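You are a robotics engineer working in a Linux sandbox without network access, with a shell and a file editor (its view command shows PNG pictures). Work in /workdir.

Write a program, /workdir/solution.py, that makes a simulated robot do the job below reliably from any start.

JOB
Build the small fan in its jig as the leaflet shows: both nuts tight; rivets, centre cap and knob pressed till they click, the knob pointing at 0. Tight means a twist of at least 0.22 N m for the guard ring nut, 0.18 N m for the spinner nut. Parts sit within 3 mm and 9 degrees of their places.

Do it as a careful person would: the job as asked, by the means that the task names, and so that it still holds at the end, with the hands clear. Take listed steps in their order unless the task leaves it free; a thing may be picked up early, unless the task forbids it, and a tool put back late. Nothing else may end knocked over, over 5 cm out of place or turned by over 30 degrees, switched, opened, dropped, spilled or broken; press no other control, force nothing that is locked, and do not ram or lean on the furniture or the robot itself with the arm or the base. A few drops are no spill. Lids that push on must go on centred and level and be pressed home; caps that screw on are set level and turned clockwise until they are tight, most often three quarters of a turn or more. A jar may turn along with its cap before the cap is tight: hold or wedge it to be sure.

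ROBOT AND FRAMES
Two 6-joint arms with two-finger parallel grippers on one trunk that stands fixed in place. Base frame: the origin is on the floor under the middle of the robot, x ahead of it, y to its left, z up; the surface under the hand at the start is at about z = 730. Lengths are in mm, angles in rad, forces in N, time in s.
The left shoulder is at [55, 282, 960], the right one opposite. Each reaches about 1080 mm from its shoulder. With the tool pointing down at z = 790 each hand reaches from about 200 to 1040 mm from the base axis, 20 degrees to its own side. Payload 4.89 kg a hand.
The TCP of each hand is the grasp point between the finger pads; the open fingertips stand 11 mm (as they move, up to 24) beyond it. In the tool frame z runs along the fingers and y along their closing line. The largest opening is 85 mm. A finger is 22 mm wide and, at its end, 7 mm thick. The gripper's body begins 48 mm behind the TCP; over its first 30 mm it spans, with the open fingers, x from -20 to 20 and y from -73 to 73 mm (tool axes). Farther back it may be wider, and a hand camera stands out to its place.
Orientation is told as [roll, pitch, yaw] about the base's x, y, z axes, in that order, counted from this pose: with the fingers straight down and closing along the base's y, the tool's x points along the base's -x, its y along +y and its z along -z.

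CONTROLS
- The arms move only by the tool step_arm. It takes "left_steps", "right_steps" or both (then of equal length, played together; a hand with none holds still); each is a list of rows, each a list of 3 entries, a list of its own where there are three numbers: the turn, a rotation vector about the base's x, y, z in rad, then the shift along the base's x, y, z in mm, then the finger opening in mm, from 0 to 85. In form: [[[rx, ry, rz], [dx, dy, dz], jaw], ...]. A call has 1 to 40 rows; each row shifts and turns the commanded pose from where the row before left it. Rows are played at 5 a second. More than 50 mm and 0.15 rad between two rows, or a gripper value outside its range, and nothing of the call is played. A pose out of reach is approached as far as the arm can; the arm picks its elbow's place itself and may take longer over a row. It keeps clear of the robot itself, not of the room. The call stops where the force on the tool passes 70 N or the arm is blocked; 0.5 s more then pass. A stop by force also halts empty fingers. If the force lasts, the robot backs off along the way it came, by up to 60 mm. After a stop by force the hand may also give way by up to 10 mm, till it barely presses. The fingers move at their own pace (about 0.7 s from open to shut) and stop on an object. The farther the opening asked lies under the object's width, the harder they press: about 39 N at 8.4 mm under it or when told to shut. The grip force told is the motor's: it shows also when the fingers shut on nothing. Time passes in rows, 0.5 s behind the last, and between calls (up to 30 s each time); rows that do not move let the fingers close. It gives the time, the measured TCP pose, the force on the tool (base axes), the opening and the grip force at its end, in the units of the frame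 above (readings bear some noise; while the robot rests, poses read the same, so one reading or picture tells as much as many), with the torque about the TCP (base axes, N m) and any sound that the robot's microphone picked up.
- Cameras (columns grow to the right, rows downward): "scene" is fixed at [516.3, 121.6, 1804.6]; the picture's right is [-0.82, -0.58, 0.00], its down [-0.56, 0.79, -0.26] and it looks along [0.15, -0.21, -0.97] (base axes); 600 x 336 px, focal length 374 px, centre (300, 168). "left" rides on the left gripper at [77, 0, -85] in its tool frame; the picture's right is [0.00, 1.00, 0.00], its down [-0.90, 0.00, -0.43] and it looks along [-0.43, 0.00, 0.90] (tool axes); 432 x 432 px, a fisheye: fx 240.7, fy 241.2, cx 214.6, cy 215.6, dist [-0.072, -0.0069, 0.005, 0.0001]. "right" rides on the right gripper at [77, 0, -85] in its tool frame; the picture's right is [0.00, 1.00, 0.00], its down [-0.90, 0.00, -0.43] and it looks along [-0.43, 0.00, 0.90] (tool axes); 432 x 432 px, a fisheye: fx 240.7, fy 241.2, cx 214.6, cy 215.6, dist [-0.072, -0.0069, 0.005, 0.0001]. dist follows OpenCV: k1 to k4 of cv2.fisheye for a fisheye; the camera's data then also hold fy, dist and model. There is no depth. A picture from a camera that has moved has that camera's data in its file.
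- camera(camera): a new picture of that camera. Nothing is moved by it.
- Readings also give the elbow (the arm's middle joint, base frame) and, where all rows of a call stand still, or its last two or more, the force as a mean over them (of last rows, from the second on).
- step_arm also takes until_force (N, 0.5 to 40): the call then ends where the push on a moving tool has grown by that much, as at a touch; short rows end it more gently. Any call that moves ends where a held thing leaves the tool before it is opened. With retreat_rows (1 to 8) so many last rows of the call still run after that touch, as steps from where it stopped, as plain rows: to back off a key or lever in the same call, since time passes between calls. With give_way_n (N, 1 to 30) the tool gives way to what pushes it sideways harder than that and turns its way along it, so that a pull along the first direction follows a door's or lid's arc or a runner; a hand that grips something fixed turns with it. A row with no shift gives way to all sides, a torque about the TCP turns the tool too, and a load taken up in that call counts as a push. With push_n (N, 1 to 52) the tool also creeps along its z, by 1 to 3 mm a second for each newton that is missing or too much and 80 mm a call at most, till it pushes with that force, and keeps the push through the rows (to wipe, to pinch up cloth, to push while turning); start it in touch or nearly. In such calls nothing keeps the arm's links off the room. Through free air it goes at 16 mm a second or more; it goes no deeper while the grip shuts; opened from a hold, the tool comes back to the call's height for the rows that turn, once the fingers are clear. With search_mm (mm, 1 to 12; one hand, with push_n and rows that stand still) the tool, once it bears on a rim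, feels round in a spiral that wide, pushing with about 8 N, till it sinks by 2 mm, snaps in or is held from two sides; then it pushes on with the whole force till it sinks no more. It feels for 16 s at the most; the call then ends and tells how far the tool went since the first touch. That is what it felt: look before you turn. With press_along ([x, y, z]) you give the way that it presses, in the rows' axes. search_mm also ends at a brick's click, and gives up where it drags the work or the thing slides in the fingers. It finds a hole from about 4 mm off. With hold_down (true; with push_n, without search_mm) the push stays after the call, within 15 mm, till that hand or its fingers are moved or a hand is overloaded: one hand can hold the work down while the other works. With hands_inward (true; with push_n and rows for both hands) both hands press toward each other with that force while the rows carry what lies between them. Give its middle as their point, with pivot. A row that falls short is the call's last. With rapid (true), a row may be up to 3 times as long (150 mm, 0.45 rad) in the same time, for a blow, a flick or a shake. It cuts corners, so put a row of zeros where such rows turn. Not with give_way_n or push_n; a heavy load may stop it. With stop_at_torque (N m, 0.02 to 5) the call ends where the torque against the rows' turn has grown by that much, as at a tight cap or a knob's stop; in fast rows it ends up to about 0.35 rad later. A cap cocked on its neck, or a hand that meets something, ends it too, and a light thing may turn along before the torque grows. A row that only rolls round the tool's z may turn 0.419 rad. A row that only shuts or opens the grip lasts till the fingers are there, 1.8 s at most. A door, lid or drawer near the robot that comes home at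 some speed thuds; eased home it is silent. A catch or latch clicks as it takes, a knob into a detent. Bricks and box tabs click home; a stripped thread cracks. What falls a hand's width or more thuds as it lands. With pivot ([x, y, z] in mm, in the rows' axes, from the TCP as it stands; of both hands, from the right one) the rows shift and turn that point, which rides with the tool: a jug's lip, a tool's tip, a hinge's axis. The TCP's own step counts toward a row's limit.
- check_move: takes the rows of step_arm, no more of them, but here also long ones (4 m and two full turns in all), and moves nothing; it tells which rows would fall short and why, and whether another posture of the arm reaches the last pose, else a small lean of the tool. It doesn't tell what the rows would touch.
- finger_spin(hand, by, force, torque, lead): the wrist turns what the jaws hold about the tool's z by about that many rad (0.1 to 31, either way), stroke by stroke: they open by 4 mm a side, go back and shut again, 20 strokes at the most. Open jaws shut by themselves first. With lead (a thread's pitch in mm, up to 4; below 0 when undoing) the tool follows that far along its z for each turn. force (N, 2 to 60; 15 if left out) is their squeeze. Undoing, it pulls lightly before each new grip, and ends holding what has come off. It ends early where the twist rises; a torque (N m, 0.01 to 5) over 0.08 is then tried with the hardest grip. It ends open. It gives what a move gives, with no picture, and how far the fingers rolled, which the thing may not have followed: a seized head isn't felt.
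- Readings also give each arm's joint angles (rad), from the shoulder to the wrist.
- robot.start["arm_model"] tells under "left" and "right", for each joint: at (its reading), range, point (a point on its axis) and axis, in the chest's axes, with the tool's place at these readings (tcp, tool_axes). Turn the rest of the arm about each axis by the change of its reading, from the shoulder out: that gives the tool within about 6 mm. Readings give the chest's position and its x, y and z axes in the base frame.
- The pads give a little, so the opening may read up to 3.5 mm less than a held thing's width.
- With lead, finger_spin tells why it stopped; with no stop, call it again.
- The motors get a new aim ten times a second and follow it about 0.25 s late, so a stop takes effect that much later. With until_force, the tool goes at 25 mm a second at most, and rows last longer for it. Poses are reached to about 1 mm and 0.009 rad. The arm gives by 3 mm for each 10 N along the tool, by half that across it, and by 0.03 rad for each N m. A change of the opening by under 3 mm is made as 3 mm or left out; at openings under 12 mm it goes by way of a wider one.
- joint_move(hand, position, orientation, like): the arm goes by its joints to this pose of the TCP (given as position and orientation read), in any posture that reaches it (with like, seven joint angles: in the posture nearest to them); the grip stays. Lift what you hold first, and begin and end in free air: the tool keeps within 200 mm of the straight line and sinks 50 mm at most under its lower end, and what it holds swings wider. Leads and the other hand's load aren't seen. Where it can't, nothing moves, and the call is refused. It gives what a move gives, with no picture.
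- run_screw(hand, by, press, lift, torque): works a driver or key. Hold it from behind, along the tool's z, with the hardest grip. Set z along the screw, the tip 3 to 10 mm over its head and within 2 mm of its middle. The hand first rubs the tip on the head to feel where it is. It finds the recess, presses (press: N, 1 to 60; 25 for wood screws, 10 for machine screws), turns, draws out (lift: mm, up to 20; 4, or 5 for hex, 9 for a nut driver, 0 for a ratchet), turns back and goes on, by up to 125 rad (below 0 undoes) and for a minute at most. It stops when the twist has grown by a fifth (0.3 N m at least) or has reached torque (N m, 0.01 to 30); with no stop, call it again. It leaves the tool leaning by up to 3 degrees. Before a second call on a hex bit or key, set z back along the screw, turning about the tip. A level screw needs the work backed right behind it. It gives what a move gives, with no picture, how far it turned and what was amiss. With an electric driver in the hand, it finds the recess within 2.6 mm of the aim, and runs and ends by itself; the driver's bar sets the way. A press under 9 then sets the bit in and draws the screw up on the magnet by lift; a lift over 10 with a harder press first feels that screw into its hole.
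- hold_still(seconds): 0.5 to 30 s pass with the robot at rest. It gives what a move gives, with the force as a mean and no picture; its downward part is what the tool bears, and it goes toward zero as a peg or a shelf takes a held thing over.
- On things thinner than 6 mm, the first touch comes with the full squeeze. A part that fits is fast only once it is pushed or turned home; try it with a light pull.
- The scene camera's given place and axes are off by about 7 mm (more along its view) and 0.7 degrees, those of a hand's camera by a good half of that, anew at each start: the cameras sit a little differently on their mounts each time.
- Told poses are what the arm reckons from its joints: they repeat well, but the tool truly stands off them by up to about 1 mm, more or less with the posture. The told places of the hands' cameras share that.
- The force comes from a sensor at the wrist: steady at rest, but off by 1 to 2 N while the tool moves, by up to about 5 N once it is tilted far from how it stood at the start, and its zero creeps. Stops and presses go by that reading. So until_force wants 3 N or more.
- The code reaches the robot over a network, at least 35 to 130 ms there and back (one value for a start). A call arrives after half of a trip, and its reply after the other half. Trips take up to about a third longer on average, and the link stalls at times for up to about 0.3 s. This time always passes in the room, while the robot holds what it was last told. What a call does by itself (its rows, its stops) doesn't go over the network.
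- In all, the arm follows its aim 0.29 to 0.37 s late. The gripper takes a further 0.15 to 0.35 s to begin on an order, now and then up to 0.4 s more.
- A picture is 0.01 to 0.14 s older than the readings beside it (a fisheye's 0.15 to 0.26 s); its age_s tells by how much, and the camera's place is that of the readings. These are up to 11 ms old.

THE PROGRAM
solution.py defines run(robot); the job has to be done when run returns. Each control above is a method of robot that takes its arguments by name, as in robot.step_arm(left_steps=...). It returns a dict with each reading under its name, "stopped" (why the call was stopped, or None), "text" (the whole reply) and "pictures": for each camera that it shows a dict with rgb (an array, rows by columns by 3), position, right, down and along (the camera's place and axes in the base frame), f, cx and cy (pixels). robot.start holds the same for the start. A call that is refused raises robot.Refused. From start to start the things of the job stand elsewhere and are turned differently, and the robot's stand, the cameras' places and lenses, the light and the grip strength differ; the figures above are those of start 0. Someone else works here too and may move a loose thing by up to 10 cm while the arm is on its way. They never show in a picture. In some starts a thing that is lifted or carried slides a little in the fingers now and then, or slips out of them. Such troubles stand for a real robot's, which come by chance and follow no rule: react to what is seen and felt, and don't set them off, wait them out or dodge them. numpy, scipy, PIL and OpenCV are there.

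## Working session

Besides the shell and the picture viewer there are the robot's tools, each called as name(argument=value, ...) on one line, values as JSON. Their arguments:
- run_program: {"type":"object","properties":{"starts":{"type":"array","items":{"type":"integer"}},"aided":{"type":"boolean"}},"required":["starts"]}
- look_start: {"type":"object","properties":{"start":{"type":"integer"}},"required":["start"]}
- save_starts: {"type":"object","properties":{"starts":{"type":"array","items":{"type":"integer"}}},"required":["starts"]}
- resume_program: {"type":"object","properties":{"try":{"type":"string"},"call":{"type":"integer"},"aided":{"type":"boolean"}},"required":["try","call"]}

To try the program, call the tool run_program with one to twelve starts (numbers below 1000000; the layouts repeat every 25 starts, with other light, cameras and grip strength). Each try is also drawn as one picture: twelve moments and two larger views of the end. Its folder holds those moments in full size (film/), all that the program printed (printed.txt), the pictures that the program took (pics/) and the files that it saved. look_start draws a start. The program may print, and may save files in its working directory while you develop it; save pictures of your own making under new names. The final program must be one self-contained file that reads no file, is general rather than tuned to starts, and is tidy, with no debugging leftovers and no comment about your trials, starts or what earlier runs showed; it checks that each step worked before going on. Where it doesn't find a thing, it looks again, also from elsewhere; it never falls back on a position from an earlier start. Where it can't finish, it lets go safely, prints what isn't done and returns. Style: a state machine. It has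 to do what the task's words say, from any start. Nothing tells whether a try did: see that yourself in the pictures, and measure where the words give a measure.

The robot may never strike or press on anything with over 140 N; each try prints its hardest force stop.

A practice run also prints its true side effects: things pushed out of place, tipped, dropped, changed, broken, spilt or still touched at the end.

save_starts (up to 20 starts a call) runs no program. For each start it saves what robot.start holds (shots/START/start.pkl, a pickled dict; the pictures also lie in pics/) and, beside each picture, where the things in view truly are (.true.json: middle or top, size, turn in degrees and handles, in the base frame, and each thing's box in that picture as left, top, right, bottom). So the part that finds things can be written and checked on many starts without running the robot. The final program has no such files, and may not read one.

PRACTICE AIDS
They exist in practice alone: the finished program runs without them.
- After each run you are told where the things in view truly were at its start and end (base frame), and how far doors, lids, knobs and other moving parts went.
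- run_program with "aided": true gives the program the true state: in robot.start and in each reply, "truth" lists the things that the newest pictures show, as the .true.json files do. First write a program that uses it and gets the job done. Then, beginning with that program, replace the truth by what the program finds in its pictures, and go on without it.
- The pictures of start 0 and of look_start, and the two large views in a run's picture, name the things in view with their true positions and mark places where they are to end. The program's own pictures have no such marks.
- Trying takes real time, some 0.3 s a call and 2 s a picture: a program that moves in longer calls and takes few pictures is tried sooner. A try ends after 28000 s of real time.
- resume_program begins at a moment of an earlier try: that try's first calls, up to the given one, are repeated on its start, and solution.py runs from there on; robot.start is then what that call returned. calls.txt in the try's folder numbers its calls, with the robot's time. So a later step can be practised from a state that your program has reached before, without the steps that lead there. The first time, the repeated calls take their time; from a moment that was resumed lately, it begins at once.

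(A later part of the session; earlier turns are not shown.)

```bash
cd /workdir && wc -l src/*.py && cat src/a_base.py src/b_arm.py
```

```text
    95 src/a_base.py
   177 src/b_arm.py
   288 src/c_vision.py
    98 src/d_jig.py
   602 src/e_parts.py
   265 src/f_find.py
   253 src/g_cell.py
   245 src/h_plan.py
   589 src/i_job.py
  2612 total
"""Build the small fan in its jig.

Lengths are in mm, angles in rad.  Poses are 4 x 4 matrices.  The jig frame has its origin on the
motor's axis at the height of the table top, with x pointing from the dial to the motor.
"""
from collections import Counter, namedtuple
from copy import copy
from functools import lru_cache
from itertools import product

import cv2
import numpy as np
from scipy.ndimage import map_coordinates, maximum_filter
from scipy.spatial.transform import Rotation

UP = np.array([0.0, 0.0, 1.0])
DOWN_AXES = np.diag([-1.0, 1.0, -1.0])


class Setback(Exception):
    """A step did not work this time; it may be tried again."""


# ---------------------------------------------------------------- poses

def turn(vector):
    return Rotation.from_rotvec(vector).as_matrix()


def pose(position=(0, 0, 0), axes=None, yaw=0.0):
    T = np.eye(4)
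    T[:3, :3] = turn([0, 0, yaw]) if axes is None else axes
    T[:3, 3] = position
    return T


def tool_pose(position, yaw=0.0, lean=0.0, roll=0.0):
    """Fingers down, then leaning forward (away from the hand's camera), then turned by yaw."""
    return pose(position, Rotation.from_euler("xyz", [roll, -lean, yaw]).as_matrix() @ DOWN_AXES)


def inverse(T):
    return pose(-T[:3, :3].T @ T[:3, 3], T[:3, :3].T)


def apply(T, points):
    return np.asarray(points, float) @ T[:3, :3].T + T[:3, 3]


def shifted(T, by):
    return pose(T[:3, 3] + by, T[:3, :3])


def raised(T, height):
    return shifted(T, UP * height)


def nudged(T, step):
    """T moved in its own frame by three lengths and three turns."""
    return T @ pose(step[:3], turn(step[3:]))


def difference(A, B):
    """The shift and the turn, in base axes, that lead from A to B."""
    return B[:3, 3] - A[:3, 3], Rotation.from_matrix(B[:3, :3] @ A[:3, :3].T).as_rotvec()


def distance(A, B):
    return float(np.linalg.norm(A[:3, 3] - B[:3, 3]))


def yaw_of(T):
    return float(np.arctan2(T[1, 0] - T[0, 1], T[0, 0] + T[1, 1]))


def tilt_of(T):
    return float(np.arccos(np.clip(T[2, 2], -1, 1)))


def level(T, height):
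    """T set level at that height."""
    return pose([*T[:2, 3], height], yaw=yaw_of(T))


def wrap(angle, period=2 * np.pi):
    return (angle + period / 2) % period - period / 2


def unit(v):
    return v / (np.linalg.norm(v, axis=-1, keepdims=True) + 1e-12)


def heading(angle):
    return np.stack([np.cos(angle), np.sin(angle), 0 * np.asarray(angle, float)], -1)


# ---------------------------------------------------------------- the arms

CAMERA_PLACE, CAMERA_AXIS = np.array([77.0, 0.0, -85.0]), np.array([-0.43, 0.0, 0.903])
OPEN = 85.0


def fingertip(opening):
    """How far the fingertips stand beyond the TCP; they advance as the linkage closes."""
    swing = (opening / 2 - 4.9) / 57.1
    return 11.0 + 0.93 * (57.1 * np.sqrt(1 - swing ** 2) - 43.0)


@lru_cache(maxsize=None)
def hull(opening):
    """Points on the outside of the gripper and its camera, in the tool frame."""
    tip, half = fingertip(opening), opening / 2
    finger = [(11, half + out, tip - back) for out, back in (
        (0, 0), (3.5, 0), (7, 0), (0, 7), (9, 7), (0, 14), (11, 12), (13, 18), (17, 24), (21, 30))]
    sections = [*finger, (14, half + 24, tip - 36), (20, half + 31, -48), (20, 68, -72),
                *((20, y, -48) for y in np.arange(0, half + 20, 14))]
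    points = [(x * a, y * b, z) for x, y, z in sections for a in (-1, -0.5, 0, 0.5, 1) for b in (-1, 1)]
    around = heading(np.arange(24) * np.pi / 12)
    body = [around * radius + UP * z for radius, z in ((34, -72), (52, -79), (52, -110), (52, -140), (52, -170))]
    box = np.array([(a, b, c) for a in (-20, 0, 20) for b in (-18, 0, 18) for c in (-20, 14)])
    return np.vstack([points, *body, CAMERA_PLACE + box])


# What is left of the arm's length, of the room before the trunk and of the wrist's range (below zero: nothing);
# the last joint's angle; where the wrist's joints and the forearm's end are.
Posture = namedtuple("Posture", "stretch room supple roll wrist")


class Reach:
    """Closed-form reach of one arm in its usual posture, from the robot's arm model."""

    def __init__(self, model, chest):
        points, axes = np.array(model["point"]) + chest, np.array(model["axis"])
        tcp, side = np.array(model["tcp"]) + chest, axes[1]

        def span(a, b):
            return np.linalg.norm(np.cross(b - a, side))

        self.base = points[0]
        self.length = span(points[1], points[3]) + span(points[3], points[4])
        self.neck = abs((points[6] - points[5]) @ axes[5])
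        self.hand = abs((tcp - points[5]) @ axes[6])
        self.offset = (points[6] - points[0]) @ side
        self.roll_limit = model["range"][6][1] - 0.12

    def solve(self, T):
        x, z = T[:3, 0], T[:3, 2]
        centre = T[:3, 3] - self.hand * z
        flat = (centre - self.base)[:2]
        bearing = np.arctan2(flat[1], flat[0]) - np.arcsin(np.clip(self.offset / np.hypot(*flat), -1, 1))
        ahead = heading(bearing)
        across = np.array([-z[2] * ahead[0], -z[2] * ahead[1], z @ ahead])
        axis = unit(across)
        wrist = centre - self.neck * axis
        out, high = (wrist - self.base) @ ahead, wrist[2] - self.base[2]
        roll = np.arctan2(-axis @ T[:3, 1], -axis @ x)
        supple = min(self.roll_limit - abs(roll), np.linalg.norm(across) - 0.45)
        joints = np.array([centre, wrist, wrist - self.offset * heading(bearing + np.pi / 2)])
        return Posture(self.length - np.hypot(out, high), out - 215.0, 200.0 * supple, roll, joints)


class Hand:
    """One arm with its gripper and camera."""

    def __init__(self, robot, name, start):
        self.robot, self.name = robot, name
        self.side = 1 if name == "left" else -1
        self.reach = Reach(start["arm_model"][name], np.array(start["chest position"]))
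        self.mount = np.zeros(6)
        self.jaw, self.clicked = OPEN, False
        self.read(start)
        self.aim = self.at

    def read(self, reply):
        roll, pitch, yaw = reply[self.name + "_orientation"]
        self.at = tool_pose(reply[self.name + "_position"], yaw, -pitch, roll)
        self.force = np.array(reply[self.name + "_wrist_force"])
        self.width = reply[self.name + "_grip_width"]
        self.stopped, self.text = reply["stopped"] or "", reply["text"]
        self.listen(reply)

    def listen(self, reply):
        self.clicked |= any(line.startswith("heard") and ("snap" in line or "click" in line)
                            for line in reply["text"].split("\n"))

    def play(self, path, rest=0, **options):
        """Play the poses as rows, then `rest` still rows.  True if nothing stopped the hand."""
        path = list(path)
        path += [path[-1] if path else self.aim] * rest
        for first in range(0, len(path), 40):
            rows = []
            for T in path[first:first + 40]:
                shift, rotation = difference(self.aim, T)
                shift, rotation = shift.round(1), rotation.round(3)
                rows.append([rotation.tolist(), shift.tolist(), round(float(self.jaw), 1)])
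                self.aim = pose(self.aim[:3, 3] + shift, turn(rotation) @ self.aim[:3, :3])
            self.read(self.robot.step_arm(**{self.name + "_steps": rows}, **options))
            if self.stopped or "out of reach" in self.text:
                self.aim = self.at
                return False
        return True

    def line(self, goal, stride=30.0, start=None):
        start = self.aim if start is None else start
        shift, rotation = difference(start, goal)
        count = int(max(1, np.ceil(np.linalg.norm(shift) / stride), np.ceil(np.linalg.norm(rotation) / 0.12)))
        return [pose(start[:3, 3] + shift * k / count, turn(rotation * k / count) @ start[:3, :3])
                for k in range(1, count + 1)]

    def glide(self, path, rest=2):
        """Follow the poses through free air.  At rest the aim is drawn toward where the hand truly is."""
        if not self.play(path, rest):
            raise Setback(f"the {self.name} hand was held up: {self.stopped or 'out of reach'}")
        if rest >= 2:
            shift, rotation = difference(self.aim, self.at)
            self.aim = pose(self.aim[:3, 3] + shift * (1.0 if np.linalg.norm(shift) > 1.5 else 0.3),
                            turn(rotation * (1.0 if np.linalg.norm(rotation) > 0.018 else 0.3)) @ self.aim[:3, :3])

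    def move(self, goal, stride=30.0, rest=2):
        self.glide(self.line(goal, stride), rest)

    def settle(self, goal, tolerance):
        """Move to the goal, and take out what the joints' dead band leaves by short hops."""
        self.move(goal, 10.0)
        for _ in range(4):
            shift, rotation = difference(self.at, goal)
            if np.linalg.norm(shift[:2]) < tolerance and np.linalg.norm(rotation) < 0.025 * tolerance:
                return
            hop = pose(goal[:3, 3] + UP * 2.5, turn([0, 0, 0.02]) @ goal[:3, :3])
            self.glide([hop, hop, goal])

    def touch(self, way, force, stride=2.0):
        """Shift by the vector till the hand meets something.  True if it did."""
        start = self.aim
        if self.play(self.line(shifted(start, way), stride), until_force=force):
            return False
        if "as was asked" not in self.stopped:
            raise Setback(f"the {self.name} hand was held up: {self.stopped or 'out of reach'}")
        self.aim = shifted(start, unit(way) * (difference(start, self.at)[0] @ unit(way)))
        return True

    def press(self, force, **options):
        """Push straight down with the force, then ease off.  Returns the pose under the push."""
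        self.play([], rest=7, push_n=force, press_along=[0, 0, -1], **options)
        pressed = self.at
        if not self.stopped:
            self.play([], rest=5, push_n=2.0, press_along=[0, 0, -1])
        self.aim = self.at
        return pressed

    def twist(self, angle, stride, pitch=0.0, **options):
        """Turn about the tool's axis, following a thread of that pitch.  True if nothing stopped the hand."""
        turns = np.linspace(0, angle, int(abs(angle) / stride) + 2)[1:]
        return self.play([raised(self.aim @ pose(yaw=a), -a * pitch / (2 * np.pi)) for a in turns],
                         rapid=stride > 0.15, **options)

    def room_to_turn(self, sense):
        """How far the last joint can still turn the tool clockwise (sense 1) or back (sense -1)."""
        return max(0.0, self.reach.roll_limit + sense * self.reach.solve(self.aim).roll)

    def spin(self, **options):
        self.read(self.robot.finger_spin(hand=self.name, **options))
        self.aim, self.jaw = self.at, self.width

    def grip(self, opening):
        self.jaw = float(np.clip(opening, 0.0, OPEN))
        self.play([], rest=1)

    def picture(self):
        reply = self.robot.camera(camera=self.name)
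        self.listen(reply)
        return View(reply["pictures"][self.name], self)
```

```bash
cd /workdir && cat src/g_cell.py src/h_plan.py
```

```text
# ---------------------------------------------------------------- the work cell

SWEEP = [(-130, 170), (-110, 330), (-130, -170), (-170, -350), (10, -280), (10, 280), (-120, 470), (-120, -470),
         (-200, 70), (-200, -70), (0, 0)]


class Cell:
    """Both hands, the jig's pose and what stands in the way; moves through free air."""

    def __init__(self, robot):
        self.left, self.right = Hand(robot, "left", robot.start), Hand(robot, "right", robot.start)
        self.jig = pose([800.0, -50.0, 730.0])
        self.loose, self.built = [], []
        self.unseen = 170.0      # how high things may stand that are not known
        self.blocked = []        # tool poses on the way to which the fingers met something
        self.daring = 0.0        # how much less room than usual will do for a grasp
        self.chance = np.random.default_rng(0)   # so that a move that keeps failing gives way to another

    def in_jig(self, position, yaw=0.0):
        return self.jig @ pose(position, yaw=yaw)

    def is_raised(self, found):
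        return centre_of(found)[2] - self.jig[2, 3] > RAISED

    def holes(self):
        """The rivets' seats, once the grille is on."""
        return [pose([*tab[:2], self.jig[2, 3] + RIVET_SEAT]) for found in self.built if found.part is GRILLE
                for tab in apply(found.pose, GRILLE.tabs())]

    def sockets(self):
        """The poses in which a rivet may stand loose."""
        return [self.in_jig([*hole, RACK_TOP - 12]) for hole in RACK_HOLES] + [raised(P, 2.5) for P in self.holes()]

    def hand_for(self, point):
        return self.left if apply(inverse(self.jig), point)[1] > 0 else self.right

    def hands_for(self, found):
        """The hands that may take the part, each with its cost.  A lying rivet goes from the right to the left."""
        y = apply(inverse(self.jig), centre_of(found))[1]
        if found.part is RIVET and tilt_of(found.pose) > 0.5:
            return [(self.right, 0.0)]
        return [(hand, np.interp(-hand.side * y, (0, 1, 400), (0, 0.1, 0.6)))
                for hand, most in ((self.left, 150), (self.right, 420)) if -hand.side * y < most]

    # ---- room

    def rings(self, without=None, built=True, loose=True):
        """The room that the parts take."""
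        return [ring for found in self.loose * loose + self.built * built if found is not without
                for ring in found.part.stack(found.pose)]

    def floor(self, points):
        """The height of the board or the table under each point."""
        return self.jig[2, 3] + BOARD_TOP * on_board(*apply(inverse(self.jig), points).T[:2])

    def ground(self, points, rings, margin=0.0):
        """The height of whatever stands under each point, or within margin of it."""
        fixed = np.c_[apply(self.jig, FIXED_RINGS[:, :3])[:, :2], FIXED_RINGS[:, 2:] + [0, 0, self.jig[2, 3]]]
        cx, cy, inner, outer, top = np.vstack([fixed, np.reshape(rings, (-1, 5))]).T
        away = np.hypot(points[:, :1] - cx, points[:, 1:2] - cy)
        on_rings = (away < outer + margin) & ((away > inner - margin) | (inner == 0))
        x, y, _ = apply(inverse(self.jig), points).T[..., None]
        near, far, right, left, high = FIXED_BOXES.T
        on_boxes = (x > near - margin) & (x < far + margin) & (y > right - margin) & (y < left + margin)
        return np.maximum((on_rings * top).max(1), (on_boxes * (self.jig[2, 3] + high)).max(1))

    def clearance(self, hand, T, opening, rings, margin, load=(), floor=0.0):
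        """How far the hand, with the load's points (tool frame), is above everything and above the floor."""
        points = apply(T, np.vstack([hull(round(opening)), np.reshape(load, (-1, 3))]))
        wrist = hand.reach.solve(T).wrist - UP * 65
        return min(np.min(points[:, 2] - np.maximum(self.ground(points, rings, margin), self.jig[2, 3] + floor)),
                   np.min(wrist[:, 2] - self.ground(wrist, rings, 60.0)))

    def covers(self, point, margin=0.0):
        """Whether the point lies under or over the basket, once that is built in."""
        return bool(self.built) and np.linalg.norm((point - self.jig[:3, 3])[:2]) < BASKET.radius + margin

    def is_below(self, found):
        """Whether the part lies under the basket, or close to that."""
        return self.covers(centre_of(found), 50.0) and centre_of(found)[2] < self.jig[2, 3] + MOTOR_TOP

    def clearance_below(self, T, opening, found, margin, load=()):
        """Like clearance, for a hand that reaches in under the basket to take that part."""
        points = apply(T, np.vstack([hull(round(opening)), np.reshape(load, (-1, 3))]))
        basket = self.built[0].pose
        covered = self.ground(points, BASKET.stack(basket), 8.0) > basket[2, 3]
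        roof = np.interp(np.linalg.norm((points - basket[:3, 3])[:, :2], axis=1) - 8.0, *zip(*BASKET.underside))
        return min(np.min(points[:, 2] - self.ground(points, self.rings(without=found, built=False), margin)),
                   np.min(np.where(covered, basket[2, 3] + roof - 4.0 - points[:, 2], np.inf)))

    def off_wall(self, hand, T):
        """The spare room between the arm and the wall."""
        corners = apply(T, [(97, 0, -85), (0, 73, -48), (0, -73, -48), (0, 50, 12), (0, -50, 12)])
        y = apply(inverse(self.jig), np.vstack([hand.reach.solve(T).wrist, corners]))[:, 1]
        return min(y[:3].min() - 72, y[3:].min() - 20) - WALL_Y

    def reaches(self, hand, T):
        return min(hand.reach.solve(T)[:3]) > 3 and self.off_wall(hand, T) > 0

    def within_reach(self, hand, T):
        """The pose, shifted level till the arm reaches it."""
        inward = unit((hand.reach.base - T[:3, 3]) * [1, 1, 0])
        for _ in range(100):
            posture = hand.reach.solve(T)
            way = ((posture.stretch < 2) * inward - (posture.room < 0) * inward
                   + (self.off_wall(hand, T) < 0) * self.jig[:3, 1])
            if not way.any():
                break
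            T = shifted(T, 3.0 * way)
        return T

    # ---- moves

    def crossing(self, hand, goal):
        """Poses from where the hand is to the goal, turning the way that its last joint allows."""
        start = hand.aim
        normal = np.cross(start[:3, 2], goal[:3, 2])
        swing = unit(normal) * np.arctan2(np.linalg.norm(normal), start[:3, 2] @ goal[:3, 2])
        short = yaw_of((turn(swing) @ start[:3, :3]).T @ goal[:3, :3])
        for twist in (short, short - np.sign(short) * 2 * np.pi):
            count = int(max(2, distance(start, goal) / 25, np.hypot(twist, np.linalg.norm(swing)) / 0.11)) + 1
            path = [pose(start[:3, 3] + s * (goal - start)[:3, 3], turn(s * swing) @ start[:3, :3])
                    @ pose(yaw=s * twist) for s in np.linspace(0, 1, count + 1)]
            if np.abs(np.diff([hand.reach.solve(T).roll for T in path])).max() < 2.0:
                break
        return path

    def travel(self, hand, goal, load=(), rest=2, target=None):
        """Go up as far as is needed, across, and slowly down to the goal, which may lie around the target part."""
        rings, opening = self.rings(), max(hand.width, hand.jaw)
        room = self.clearance(hand, goal, opening, self.rings(without=target), 0.0, load)
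        if room < -8.0:
            raise Setback(f"there is no room for the {hand.name} hand")
        path = self.crossing(hand, raised(goal, np.clip(50.0 - room, 0.0, 22.0)))
        floor = max(self.unseen, BOARD_TOP + GRILLE.height - 7.0)
        lifts = np.array([max(0.0, 12.0 - self.clearance(hand, T, opening, rings, 16.0, load, floor)) for T in path])
        heights = np.array([T[2, 3] for T in path])
        needed = maximum_filter(heights + lifts, 3, mode="nearest")
        roof = np.minimum(np.maximum.accumulate(needed), np.maximum.accumulate(needed[::-1])[::-1])
        rows, last = [], hand.aim
        for T in [self.within_reach(hand, raised(T, lift)) for T, lift in zip(path, roof - heights)]:
            if np.abs(T - last).max() > 1e-3:
                rows += hand.line(T, 40.0, last)
            last = T
        hand.glide(rows + hand.line(goal, 11.0, last), rest)

    def park(self, hand):
        x, y = (470.0, 620.0) if hand is self.left else (520.0, -330.0)
        place = tool_pose([x, self.jig[1, 3] + y, 1060.0])
        if distance(hand.aim, place) > 60:
            self.travel(hand, place, rest=0)

    def take(self, hand):
        """Make room for this hand."""
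        self.park(self.right if hand is self.left else self.left)
        return hand

    # ---- looking

    def look(self, hand, target, away, yaw=0.0, lean=-0.3):
        """A picture of the target from that far along the camera's axis, or from as near as is safe."""
        def aimed(further, more_lean):
            T = tool_pose(target, yaw, lean + more_lean) @ pose(-CAMERA_PLACE - further * CAMERA_AXIS)
            reached = self.within_reach(hand, T)
            return distance(T, reached) + 90 * more_lean, reached

        rings = self.rings()
        for further in np.arange(away, away + 200, 8):
            _, T = min((aimed(further, more) for more in (0.0, 0.15, 0.3, 0.45)), key=lambda option: option[0])
            room = min(self.clearance(hand, T, width, rings, 16.0, floor=self.unseen) for width in (OPEN, hand.width))
            if room > 16:
                break
        self.travel(self.take(hand), self.within_reach(hand, raised(T, max(0.0, 16 - room))))
        if hand.width < OPEN - 3:
            hand.grip(OPEN)
        return hand.picture()

    def look_twice(self, hand, target, away, lean=-0.3):
        sides = sorted((-0.3 * away, 0.3 * away), key=lambda side: abs(target[1] + side - hand.aim[1, 3]))
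        return [self.look(hand, target + [0, side, 0], away, lean=lean) for side in sides]

    def look_aslant(self, hand, target, away):
        """Two pictures of the target from the side: from outside the basket, or over its middle if it lies in it."""
        x, y, _ = self.jig[:3, 3] - target
        inside = self.covers(target) and target[2] > self.jig[2, 3] + MOTOR_TOP
        yaw = np.clip(np.arctan2(-y if inside else y, abs(x)), -1.2, 1.2)
        return [self.look(hand, target, away, yaw + side, 0.0 if inside else 0.3) for side in (-0.5, 0.5)]

    def beside_fan(self, view):
        """The view without the fan and the jig's posts."""
        bodies = [FAN_BASE, np.vstack([MOTOR, SHAFT]), *POST_BODIES]
        if len(self.built) > 1:
            bodies.append(spanned((0, 0, 26, 176), (0, 0, 92, 130), (0, 0, 92, 100)))
        if len(self.built) > 7:
            bodies += [spanned((0, 0, 112, 136), (0, 0, 112, 120))]
            bodies += [spanned((x, y, 14, 125), (x, y, 14, 145)) for x, y, _ in POSTS]
        return view.past(*(apply(self.jig, body) for body in bodies))

    def solids(self, with_motor):
        """The bodies of all known things; those of the motor and the basket's plate only if asked for."""
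        bodies = [apply(self.jig, body) for body in (FAN_BASE, SHAFT, *POST_BODIES, *[MOTOR] * with_motor)]
        return bodies + [apply(found.pose, body) for found in self.loose + self.built if not is_guess(found)
                         for body in found.part.solids()[not with_motor and found.part is BASKET:]]

    def unexplained(self, view, part):
        """The view without the known things that might be taken for the part."""
        return view.past(*self.solids(part.tint == "greyness"))

    def down_to(self, view, height):
        """The view without what the known things hide of a place at that height."""
        return view.past(*(np.maximum(body, [-np.inf, -np.inf, height]) for body in self.solids(True)
                           if body[:, 2].max() > height + 12))

    def take_stock(self, view, wanted):
        """Bring the list of loose parts up to date with the view; wanted tells how many there are of each."""
        def in_plain_sight(found, view):
            ray = unit(centre_of(found) - view.eye)
            return ray[2] < -0.87 and view.shows(view.project(apply(found.pose, found.part.body()))).all()

        tumbled = [found for found in self.loose if found.tumbled
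                   and not (in_plain_sight(found, view) and colouring([view], found.part, found.pose) < 0.3)]
        view = self.beside_fan(view)
        kept = [found for found in self.loose if not found.tumbled and not in_plain_sight(found, view)]
        ranked = [found for found in distinct(things_in(self, view, wanted) + kept, LEAST_TRUST)
                  if not any(coincide(found, other) for other in tumbled)]
        self.loose = tumbled + [found for k, found in enumerate(ranked) if wanted[found.part] + (found.part is RIVET)
                                > sum(other.part is found.part for other in ranked[:k])]

    def survey(self):
        """Find the jig, and with it the true seats of both cameras."""
        hand, self.unseen = self.take(self.right), 170.0
        for place in ([600, -60, 1040], [680, -60, 1070], [600, 40, 1070], [600, -180, 1070]):
            self.travel(hand, tool_pose(place))
            jig = spot_jig(hand.picture(), self.jig[2, 3])
            if jig is not None:
                break
        else:
            raise Setback("the jig is not in sight")
        self.jig, self.unseen = level(jig, self.jig[2, 3]), 70.0
        views = []
        for hand in (self.right, self.left):
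            self.take(hand)
            views.append([])
            for place, yaw, lean in (([-75, 0, 250], 0, 0), ([-120, 0, 190], 0, 0.5), ([-80, 15, 210], 1.57, 0),
                                     ([-60, 0, 175], 0, -0.3), ([-80, -15, 210], -1.57, 0)):
                self.travel(hand, self.within_reach(hand, tool_pose(apply(self.jig, place), yaw, lean)))
                views[-1].append(hand.picture())
        mounts, jig, borne_out = calibrate(views, self.jig)
        if borne_out < 0.45:
            raise Setback("the pictures of the jig do not agree")
        (self.right.mount, self.left.mount), self.jig = mounts, jig


# ---------------------------------------------------------------- planning a grasp

# way: from the pick to where the hand starts, if it reaches in under the basket; else it comes from above.
Plan = namedtuple("Plan", "cost hand grasp pick opening goal way", defaults=(None,))
APPROACH = 24.0
# Ways to come down on a part: what it costs, the room left beside other things, and beside the part.
APPROACHES = ((0.0, 5.0, 7.0), (0.3, 2.0, 4.0), (0.9, 0.7, 2.0))
LETTING_GO = 8.0


def backed(T, way):
    """The tool's pose that far up, but not across the closing line of its fingers."""
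    return shifted(T, way * unit(UP - T[2, 1] * T[:3, 1]))


def on_way(plan, T, length):
    """The tool's pose that far back from T along the way by which the plan approaches."""
    return backed(T, length) if plan.way is None else shifted(T, unit(plan.way) * length)


def ranked(cell, hand, tools, headroom):
    """The numbers of the tool poses that the hand reaches from above, each with its cost, cheapest first."""
    costs = []
    for k, T in enumerate(tools):
        tried = sum(distance(T, B) < 8 and np.linalg.norm(difference(T, B)[1]) < 0.3 for B in cell.blocked)
        if tried < 2 and cell.reaches(hand, T) and cell.reaches(hand, backed(T, headroom)):
            posture = hand.reach.solve(T)
            costs.append((0.06 * abs(posture.roll) + 0.3 * np.arccos(min(1.0, -T[2, 2]))
                          + 0.01 * max(0.0, 30 - min(posture[:3])) + 0.6 * tried, k))
    return sorted(costs)


def first_clear(cell, hand, tools, order, opening, rings, margin):
    for cost, k in order:
        if all(cell.clearance(hand, backed(tools[k], way), opening, rings, margin - cell.daring) > 1.2 - cell.daring
               for way in (0, 10)):
            return cost, k
    return np.inf, None


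def plan_put(cell, hand, grasp, goals, headroom, rings):
    """The cheapest of the goals at which the hand can let go of a part that it holds so, with its cost."""
    tools = [raised(P @ grasp.tool, grasp.short) for P in goals]
    cost, k = first_clear(cell, hand, tools, ranked(cell, hand, tools, headroom - grasp.short),
                          grasp.width + LETTING_GO, rings, 1.2)
    return cost, None if k is None else goals[k]


def plan_move(cell, found, goals, headroom, building, rings=None):
    """The cheapest grasp with which a hand takes the part to one of the goals, or None."""
    part, rings = found.part, cell.rings(without=found) if rings is None else rings
    lies, best = part.turns(found.pose), Plan(np.inf, *[None] * 5)
    grasps = [grasp for grasp in part.grasps(found.pose) if grasp.builds or not building]
    for grasp in sorted(grasps, key=lambda grasp: grasp.cost):
        if grasp.cost >= best.cost:
            break
        picks = [P @ grasp.tool for P in lies]
        for hand, hand_cost in cell.hands_for(found):
            order = ranked(cell, hand, picks, APPROACH)
            if first_clear(cell, hand, picks, order, grasp.width + 2 * APPROACHES[-1][2], rings, 0.7)[1] is None:
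                continue
            put_cost, goal = plan_put(cell, hand, grasp, goals, headroom, rings)
            base = grasp.cost + put_cost + hand_cost
            for extra, margin, gap in APPROACHES:
                if base + extra >= best.cost:
                    break
                opening = grasp.width + 2 * gap
                cost, pick = first_clear(cell, hand, picks, order, opening, rings, margin)
                if base + extra + cost < best.cost:
                    best = Plan(base + extra + cost, hand, grasp, picks[pick], opening, goal)
    return best if best.hand else None


def free_places(cell, found, roomy=False):
    """Level poses on free stretches of the board, nearest first."""
    part, roomy = found.part, roomy or found.part is RIVET
    inset, spacing = min(part.radius, 40.0) + (12 if part is RIVET or not roomy else 35), 45 if roomy else 20
    grid = np.array([(x, y, BOARD_TOP) for x in np.arange(BOARD_X[0] + inset, BOARD_X[1] - inset, spacing)
                     for y in np.arange(inset - BOARD_Y, BOARD_Y - inset, spacing)])
    places = apply(cell.jig, grid)
    room = part.radius + (45 if roomy else 18)
    free = cell.ground(places, cell.rings(without=found), room) < places[:, 2] + 0.5
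    return [pose(place) for place in sorted(places[free], key=lambda place: np.linalg.norm(place - centre_of(found)))]


def resting(found, floor):
    """The poses in which the part may be set down on the floor."""
    return [T for P in found.part.rests(floor, found.pose) for T in found.part.turns(P)]


def plan_halt(cell, found, goals, headroom):
    """A move to a free place from where the part can go on to one of the goals, or None."""
    part, rings = found.part, cell.rings(without=found)

    def roomy(P):
        plan = plan_move(cell, Found(part, part.settled(P), 1.0), goals, headroom, True, rings)
        return plan and plan.opening - plan.grasp.width > 13

    for floor in free_places(cell, found)[:8 if part is RIVET else 200]:
        onward = [P for P in part.rests(floor, found.pose) if roomy(P)]
        plan = onward and plan_move(cell, found, [T for P in onward for T in part.turns(P)], APPROACH, False)
        if plan:
            return plan
    return None


def nip_grasps(found):
    """All grasps from above in which the fingers close on the part and pass the rest of it."""
    up, skin = found.pose[2, :3], found.part.skin()
    holds = ((0.0, 0, 7), (0.2, 0, 4), (0.2, 0, 10), (0.3, 7, 3), (0.3, -7, 3), (0.3, 6, 5), (0.3, -6, 5))
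    for nip in found.part.nips():
        tip, upright = fingertip(nip.width), unit(up - (up @ nip.across) * nip.across)
        swept = np.vstack([skin - way * upright for way in (0, 8, 16, 24)])
        for y, lean in product((nip.across, -nip.across), np.arange(-1.1, 1.11, 0.22)):
            z = turn(y * lean) @ -upright
            for cost, side, depth in holds * int(z @ up < -0.42):
                tool = pose(nip.point, np.c_[np.cross(y, z), y, z]) @ pose([-side, 0, depth - tip])
                qx, qy, qz = apply(inverse(tool), swept).T
                beyond, between = np.abs(qy) - nip.width / 2, (np.abs(qx) < 12) & (qz < tip + 0.5)
                borne = qy[:len(skin)][((np.abs(qx) < 10) & (qz < tip - 1.2) & (beyond < 1))[:len(skin)]]
                if (not np.any(between & (beyond < 16) & ((beyond > 1) | (qz < -40)))
                        and borne.size and np.ptp(borne) > nip.width - 3.2):
                    yield Grasp(nip.cost + cost + 0.5 * abs(up @ y) + 0.2 * lean ** 2, tool, nip.width, False,
                                slack=nip.slack)


def best_lie(part, grasp, costs, ups):
    """The cheapest of the lies that the board leaves the hand room for: its cost, its up, and how far it then falls."""
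    points = hull(round(grasp.width + LETTING_GO))
    lowest = np.min(apply(grasp.tool, points) @ ups.T + 0.06 * np.minimum(points[:, 2:], 0), 0)
    fall = np.maximum(0.0, np.min(part.body() @ ups.T, 0) + 2.0 - lowest)
    lean = np.arccos(np.clip(-ups @ grasp.tool[:3, 2], -1, 1))
    allowed = (fall < np.where(np.abs(ups[:, 2]) < 0.1, 4, 26)) & (lean < 1.42)
    costs = np.where(allowed, costs + 0.1 * fall + 0.35 * lean ** 2, np.inf)
    best = np.argmin(costs)
    return costs[best], ups[best], fall[best]


def laid(part, floor, up):
    """The part's poses, at any turn, in which it just touches the floor with that direction of it pointing up."""
    tilt = turn(unit(np.cross(up, UP) + [1e-9, 0, 0]) * np.arccos(np.clip(up[2], -1, 1)))
    points = part.body() @ tilt.T
    lying = pose(-np.r_[points[:, :2].mean(0), points[:, 2].min()], tilt)
    return [floor @ pose(yaw=yaw) @ lying for yaw in np.arange(16) * np.pi / 8]


def way_in(cell, found, hand, T, opening, rings, margin):
    """What it costs the hand to get to the part at T, and its shallow way out if that is under the basket."""
    order = ranked(cell, hand, [T], APPROACH)
    cost = first_clear(cell, hand, [T], order, opening, rings, margin)[0]
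    if cost < np.inf or not order or not cell.is_below(found) or T[2, 2] < -0.9:
        return cost, None
    back, load = unit(-T[:3, 2] * [1, 1, 0]), apply(inverse(T) @ found.pose, found.part.body())
    for way in np.arange(0, 200, 12.0)[:, None] * unit(back + 0.35 * UP):
        there = shifted(T, way)
        if (cell.clearance_below(there, opening, found, margin - cell.daring) < 1.2 - cell.daring
                or not cell.reaches(hand, there)):
            break
        if way[2] > 10 and cell.clearance(hand, there, opening, rings, 16.0, load) > 2:
            return order[0][0] + 1.0, way
    return np.inf, None


def plan_righting(cell, found):
    """A move, with any grasp, that leaves the part on a free place and as near to upright as can be, or None."""
    part, rings, options = found.part, cell.rings(without=found), []
    costs, ups = map(np.array, zip(*part.lies(), (5.5, found.pose[2, :3])))
    for grasp in nip_grasps(found):
        pick = found.pose @ grasp.tool
        points = apply(pick, hull(round(grasp.width)))
        for hand, hand_cost in cell.hands_for(found) * int(np.min(points[:, 2] - cell.floor(points)) > -2.0):
            for extra, margin, gap in APPROACHES:
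                opening = min(OPEN, grasp.width + 2 * gap)
                cost, way = way_in(cell, found, hand, pick, opening, rings, margin)
                if cost < np.inf:
                    lie_cost, *lie = best_lie(part, grasp, costs, ups)
                    cost += grasp.cost + lie_cost + hand_cost + extra + cell.daring * cell.chance.random()
                    options += [Plan(cost, hand, grasp, pick, opening, lie, way)] * int(cost < np.inf)
                    break
    places = (free_places(cell, found, True) + free_places(cell, found))[:16]
    for plan, floor in product(sorted(options, key=lambda plan: plan.cost)[:40], places):
        up, fall = plan.goal
        _, goal = plan_put(cell, plan.hand, plan.grasp, laid(part, raised(floor, fall), up), APPROACH, rings)
        if goal is not None:
            return plan._replace(goal=goal)
    return None


def under_rotor(cell, points):
    """How many of the points lie under the hub or a blade, or close to that."""
    under = np.zeros(len(points), bool)
    for found in cell.built[2:]:
        local = apply(inverse(found.pose), points) - found.part.middle
        below = local @ (BLADE.normal if found.part is BLADE else UP) < 2.0
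        for x, y, _, radius, _ in found.part.stack(found.pose):
            under |= below & (np.hypot(points[:, 0] - x, points[:, 1] - y) < radius + 3.0)
    return int(under.sum())


def way_from_rotor(cell, hand, part, P):
    """The shortest shift that draws a held part, which lies in the basket at P, out from under the rotor."""
    skin, basket, rings = apply(P, part.skin()), cell.built[0].pose, cell.rings(loose=False)

    def sunk(points):
        away = np.linalg.norm((points - basket[:3, 3])[:, :2], axis=1)
        return np.max(basket[2, 3] + np.interp(away, *zip(*BASKET.underside)) - points[:, 2])

    first = under_rotor(cell, skin)
    best, room = (8.0 * first, np.zeros(3)), min(0.0, cell.clearance(hand, hand.aim, hand.width, rings, 0.0))
    for direction in heading(np.arange(24) * np.pi / 12):
        for length in np.arange(3.0, 50.0, 3.0):
            way = length * direction + UP * (1.0 + max(0.0, sunk(skin + length * direction) - sunk(skin)))
            count = under_rotor(cell, skin + way)
            if count > first + 3 or cell.clearance(hand, shifted(hand.aim, way), hand.width, rings, 0.0) < room:
                break
            best = min(best, (8.0 * count + length, way), key=lambda option: option[0])
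    return best[1]


def plan_aside(cell, found):
    """A move to a free place well away from the guards' seat, or None."""
    places = [floor for floor in free_places(cell, found) if not by_guard(cell, floor[:3, 3], 75.0)]
    plans = (plan_move(cell, found, resting(found, floor), APPROACH, False) for floor in places[:20])
    return next((plan for plan in plans if plan), None)


def plan_press(cell, top, rings):
    """The hand that presses best on that point with its shut fingertips, and its pose."""
    tools = [pinch(top + UP * 2 * np.sin(lean), yaw, lean, 0, 9.0 * (lean > 0))
             for lean in np.arange(0, 0.7, 0.12) for yaw in np.arange(24) * np.pi / 12]
    options = []
    for hand in (cell.right, cell.left):
        cost, k = first_clear(cell, hand, tools, ranked(cell, hand, tools, 10.0), 0, rings, 0.5)
        if k is not None:
            options.append((cost + 0.03 * (distance(hand.aim, tools[k]) > 250), hand, tools[k]))
    if not options:
        raise Setback("its top is out of reach")
    return min(options, key=lambda option: option[0])[1:]


def by_guard(cell, point, margin):
    """Whether the point is under the guards' seat, or within margin of it."""
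    return any(np.hypot(point[0] - x, point[1] - y) < outer + margin for x, y, _, outer, _ in BASKET.stack(cell.jig))
```

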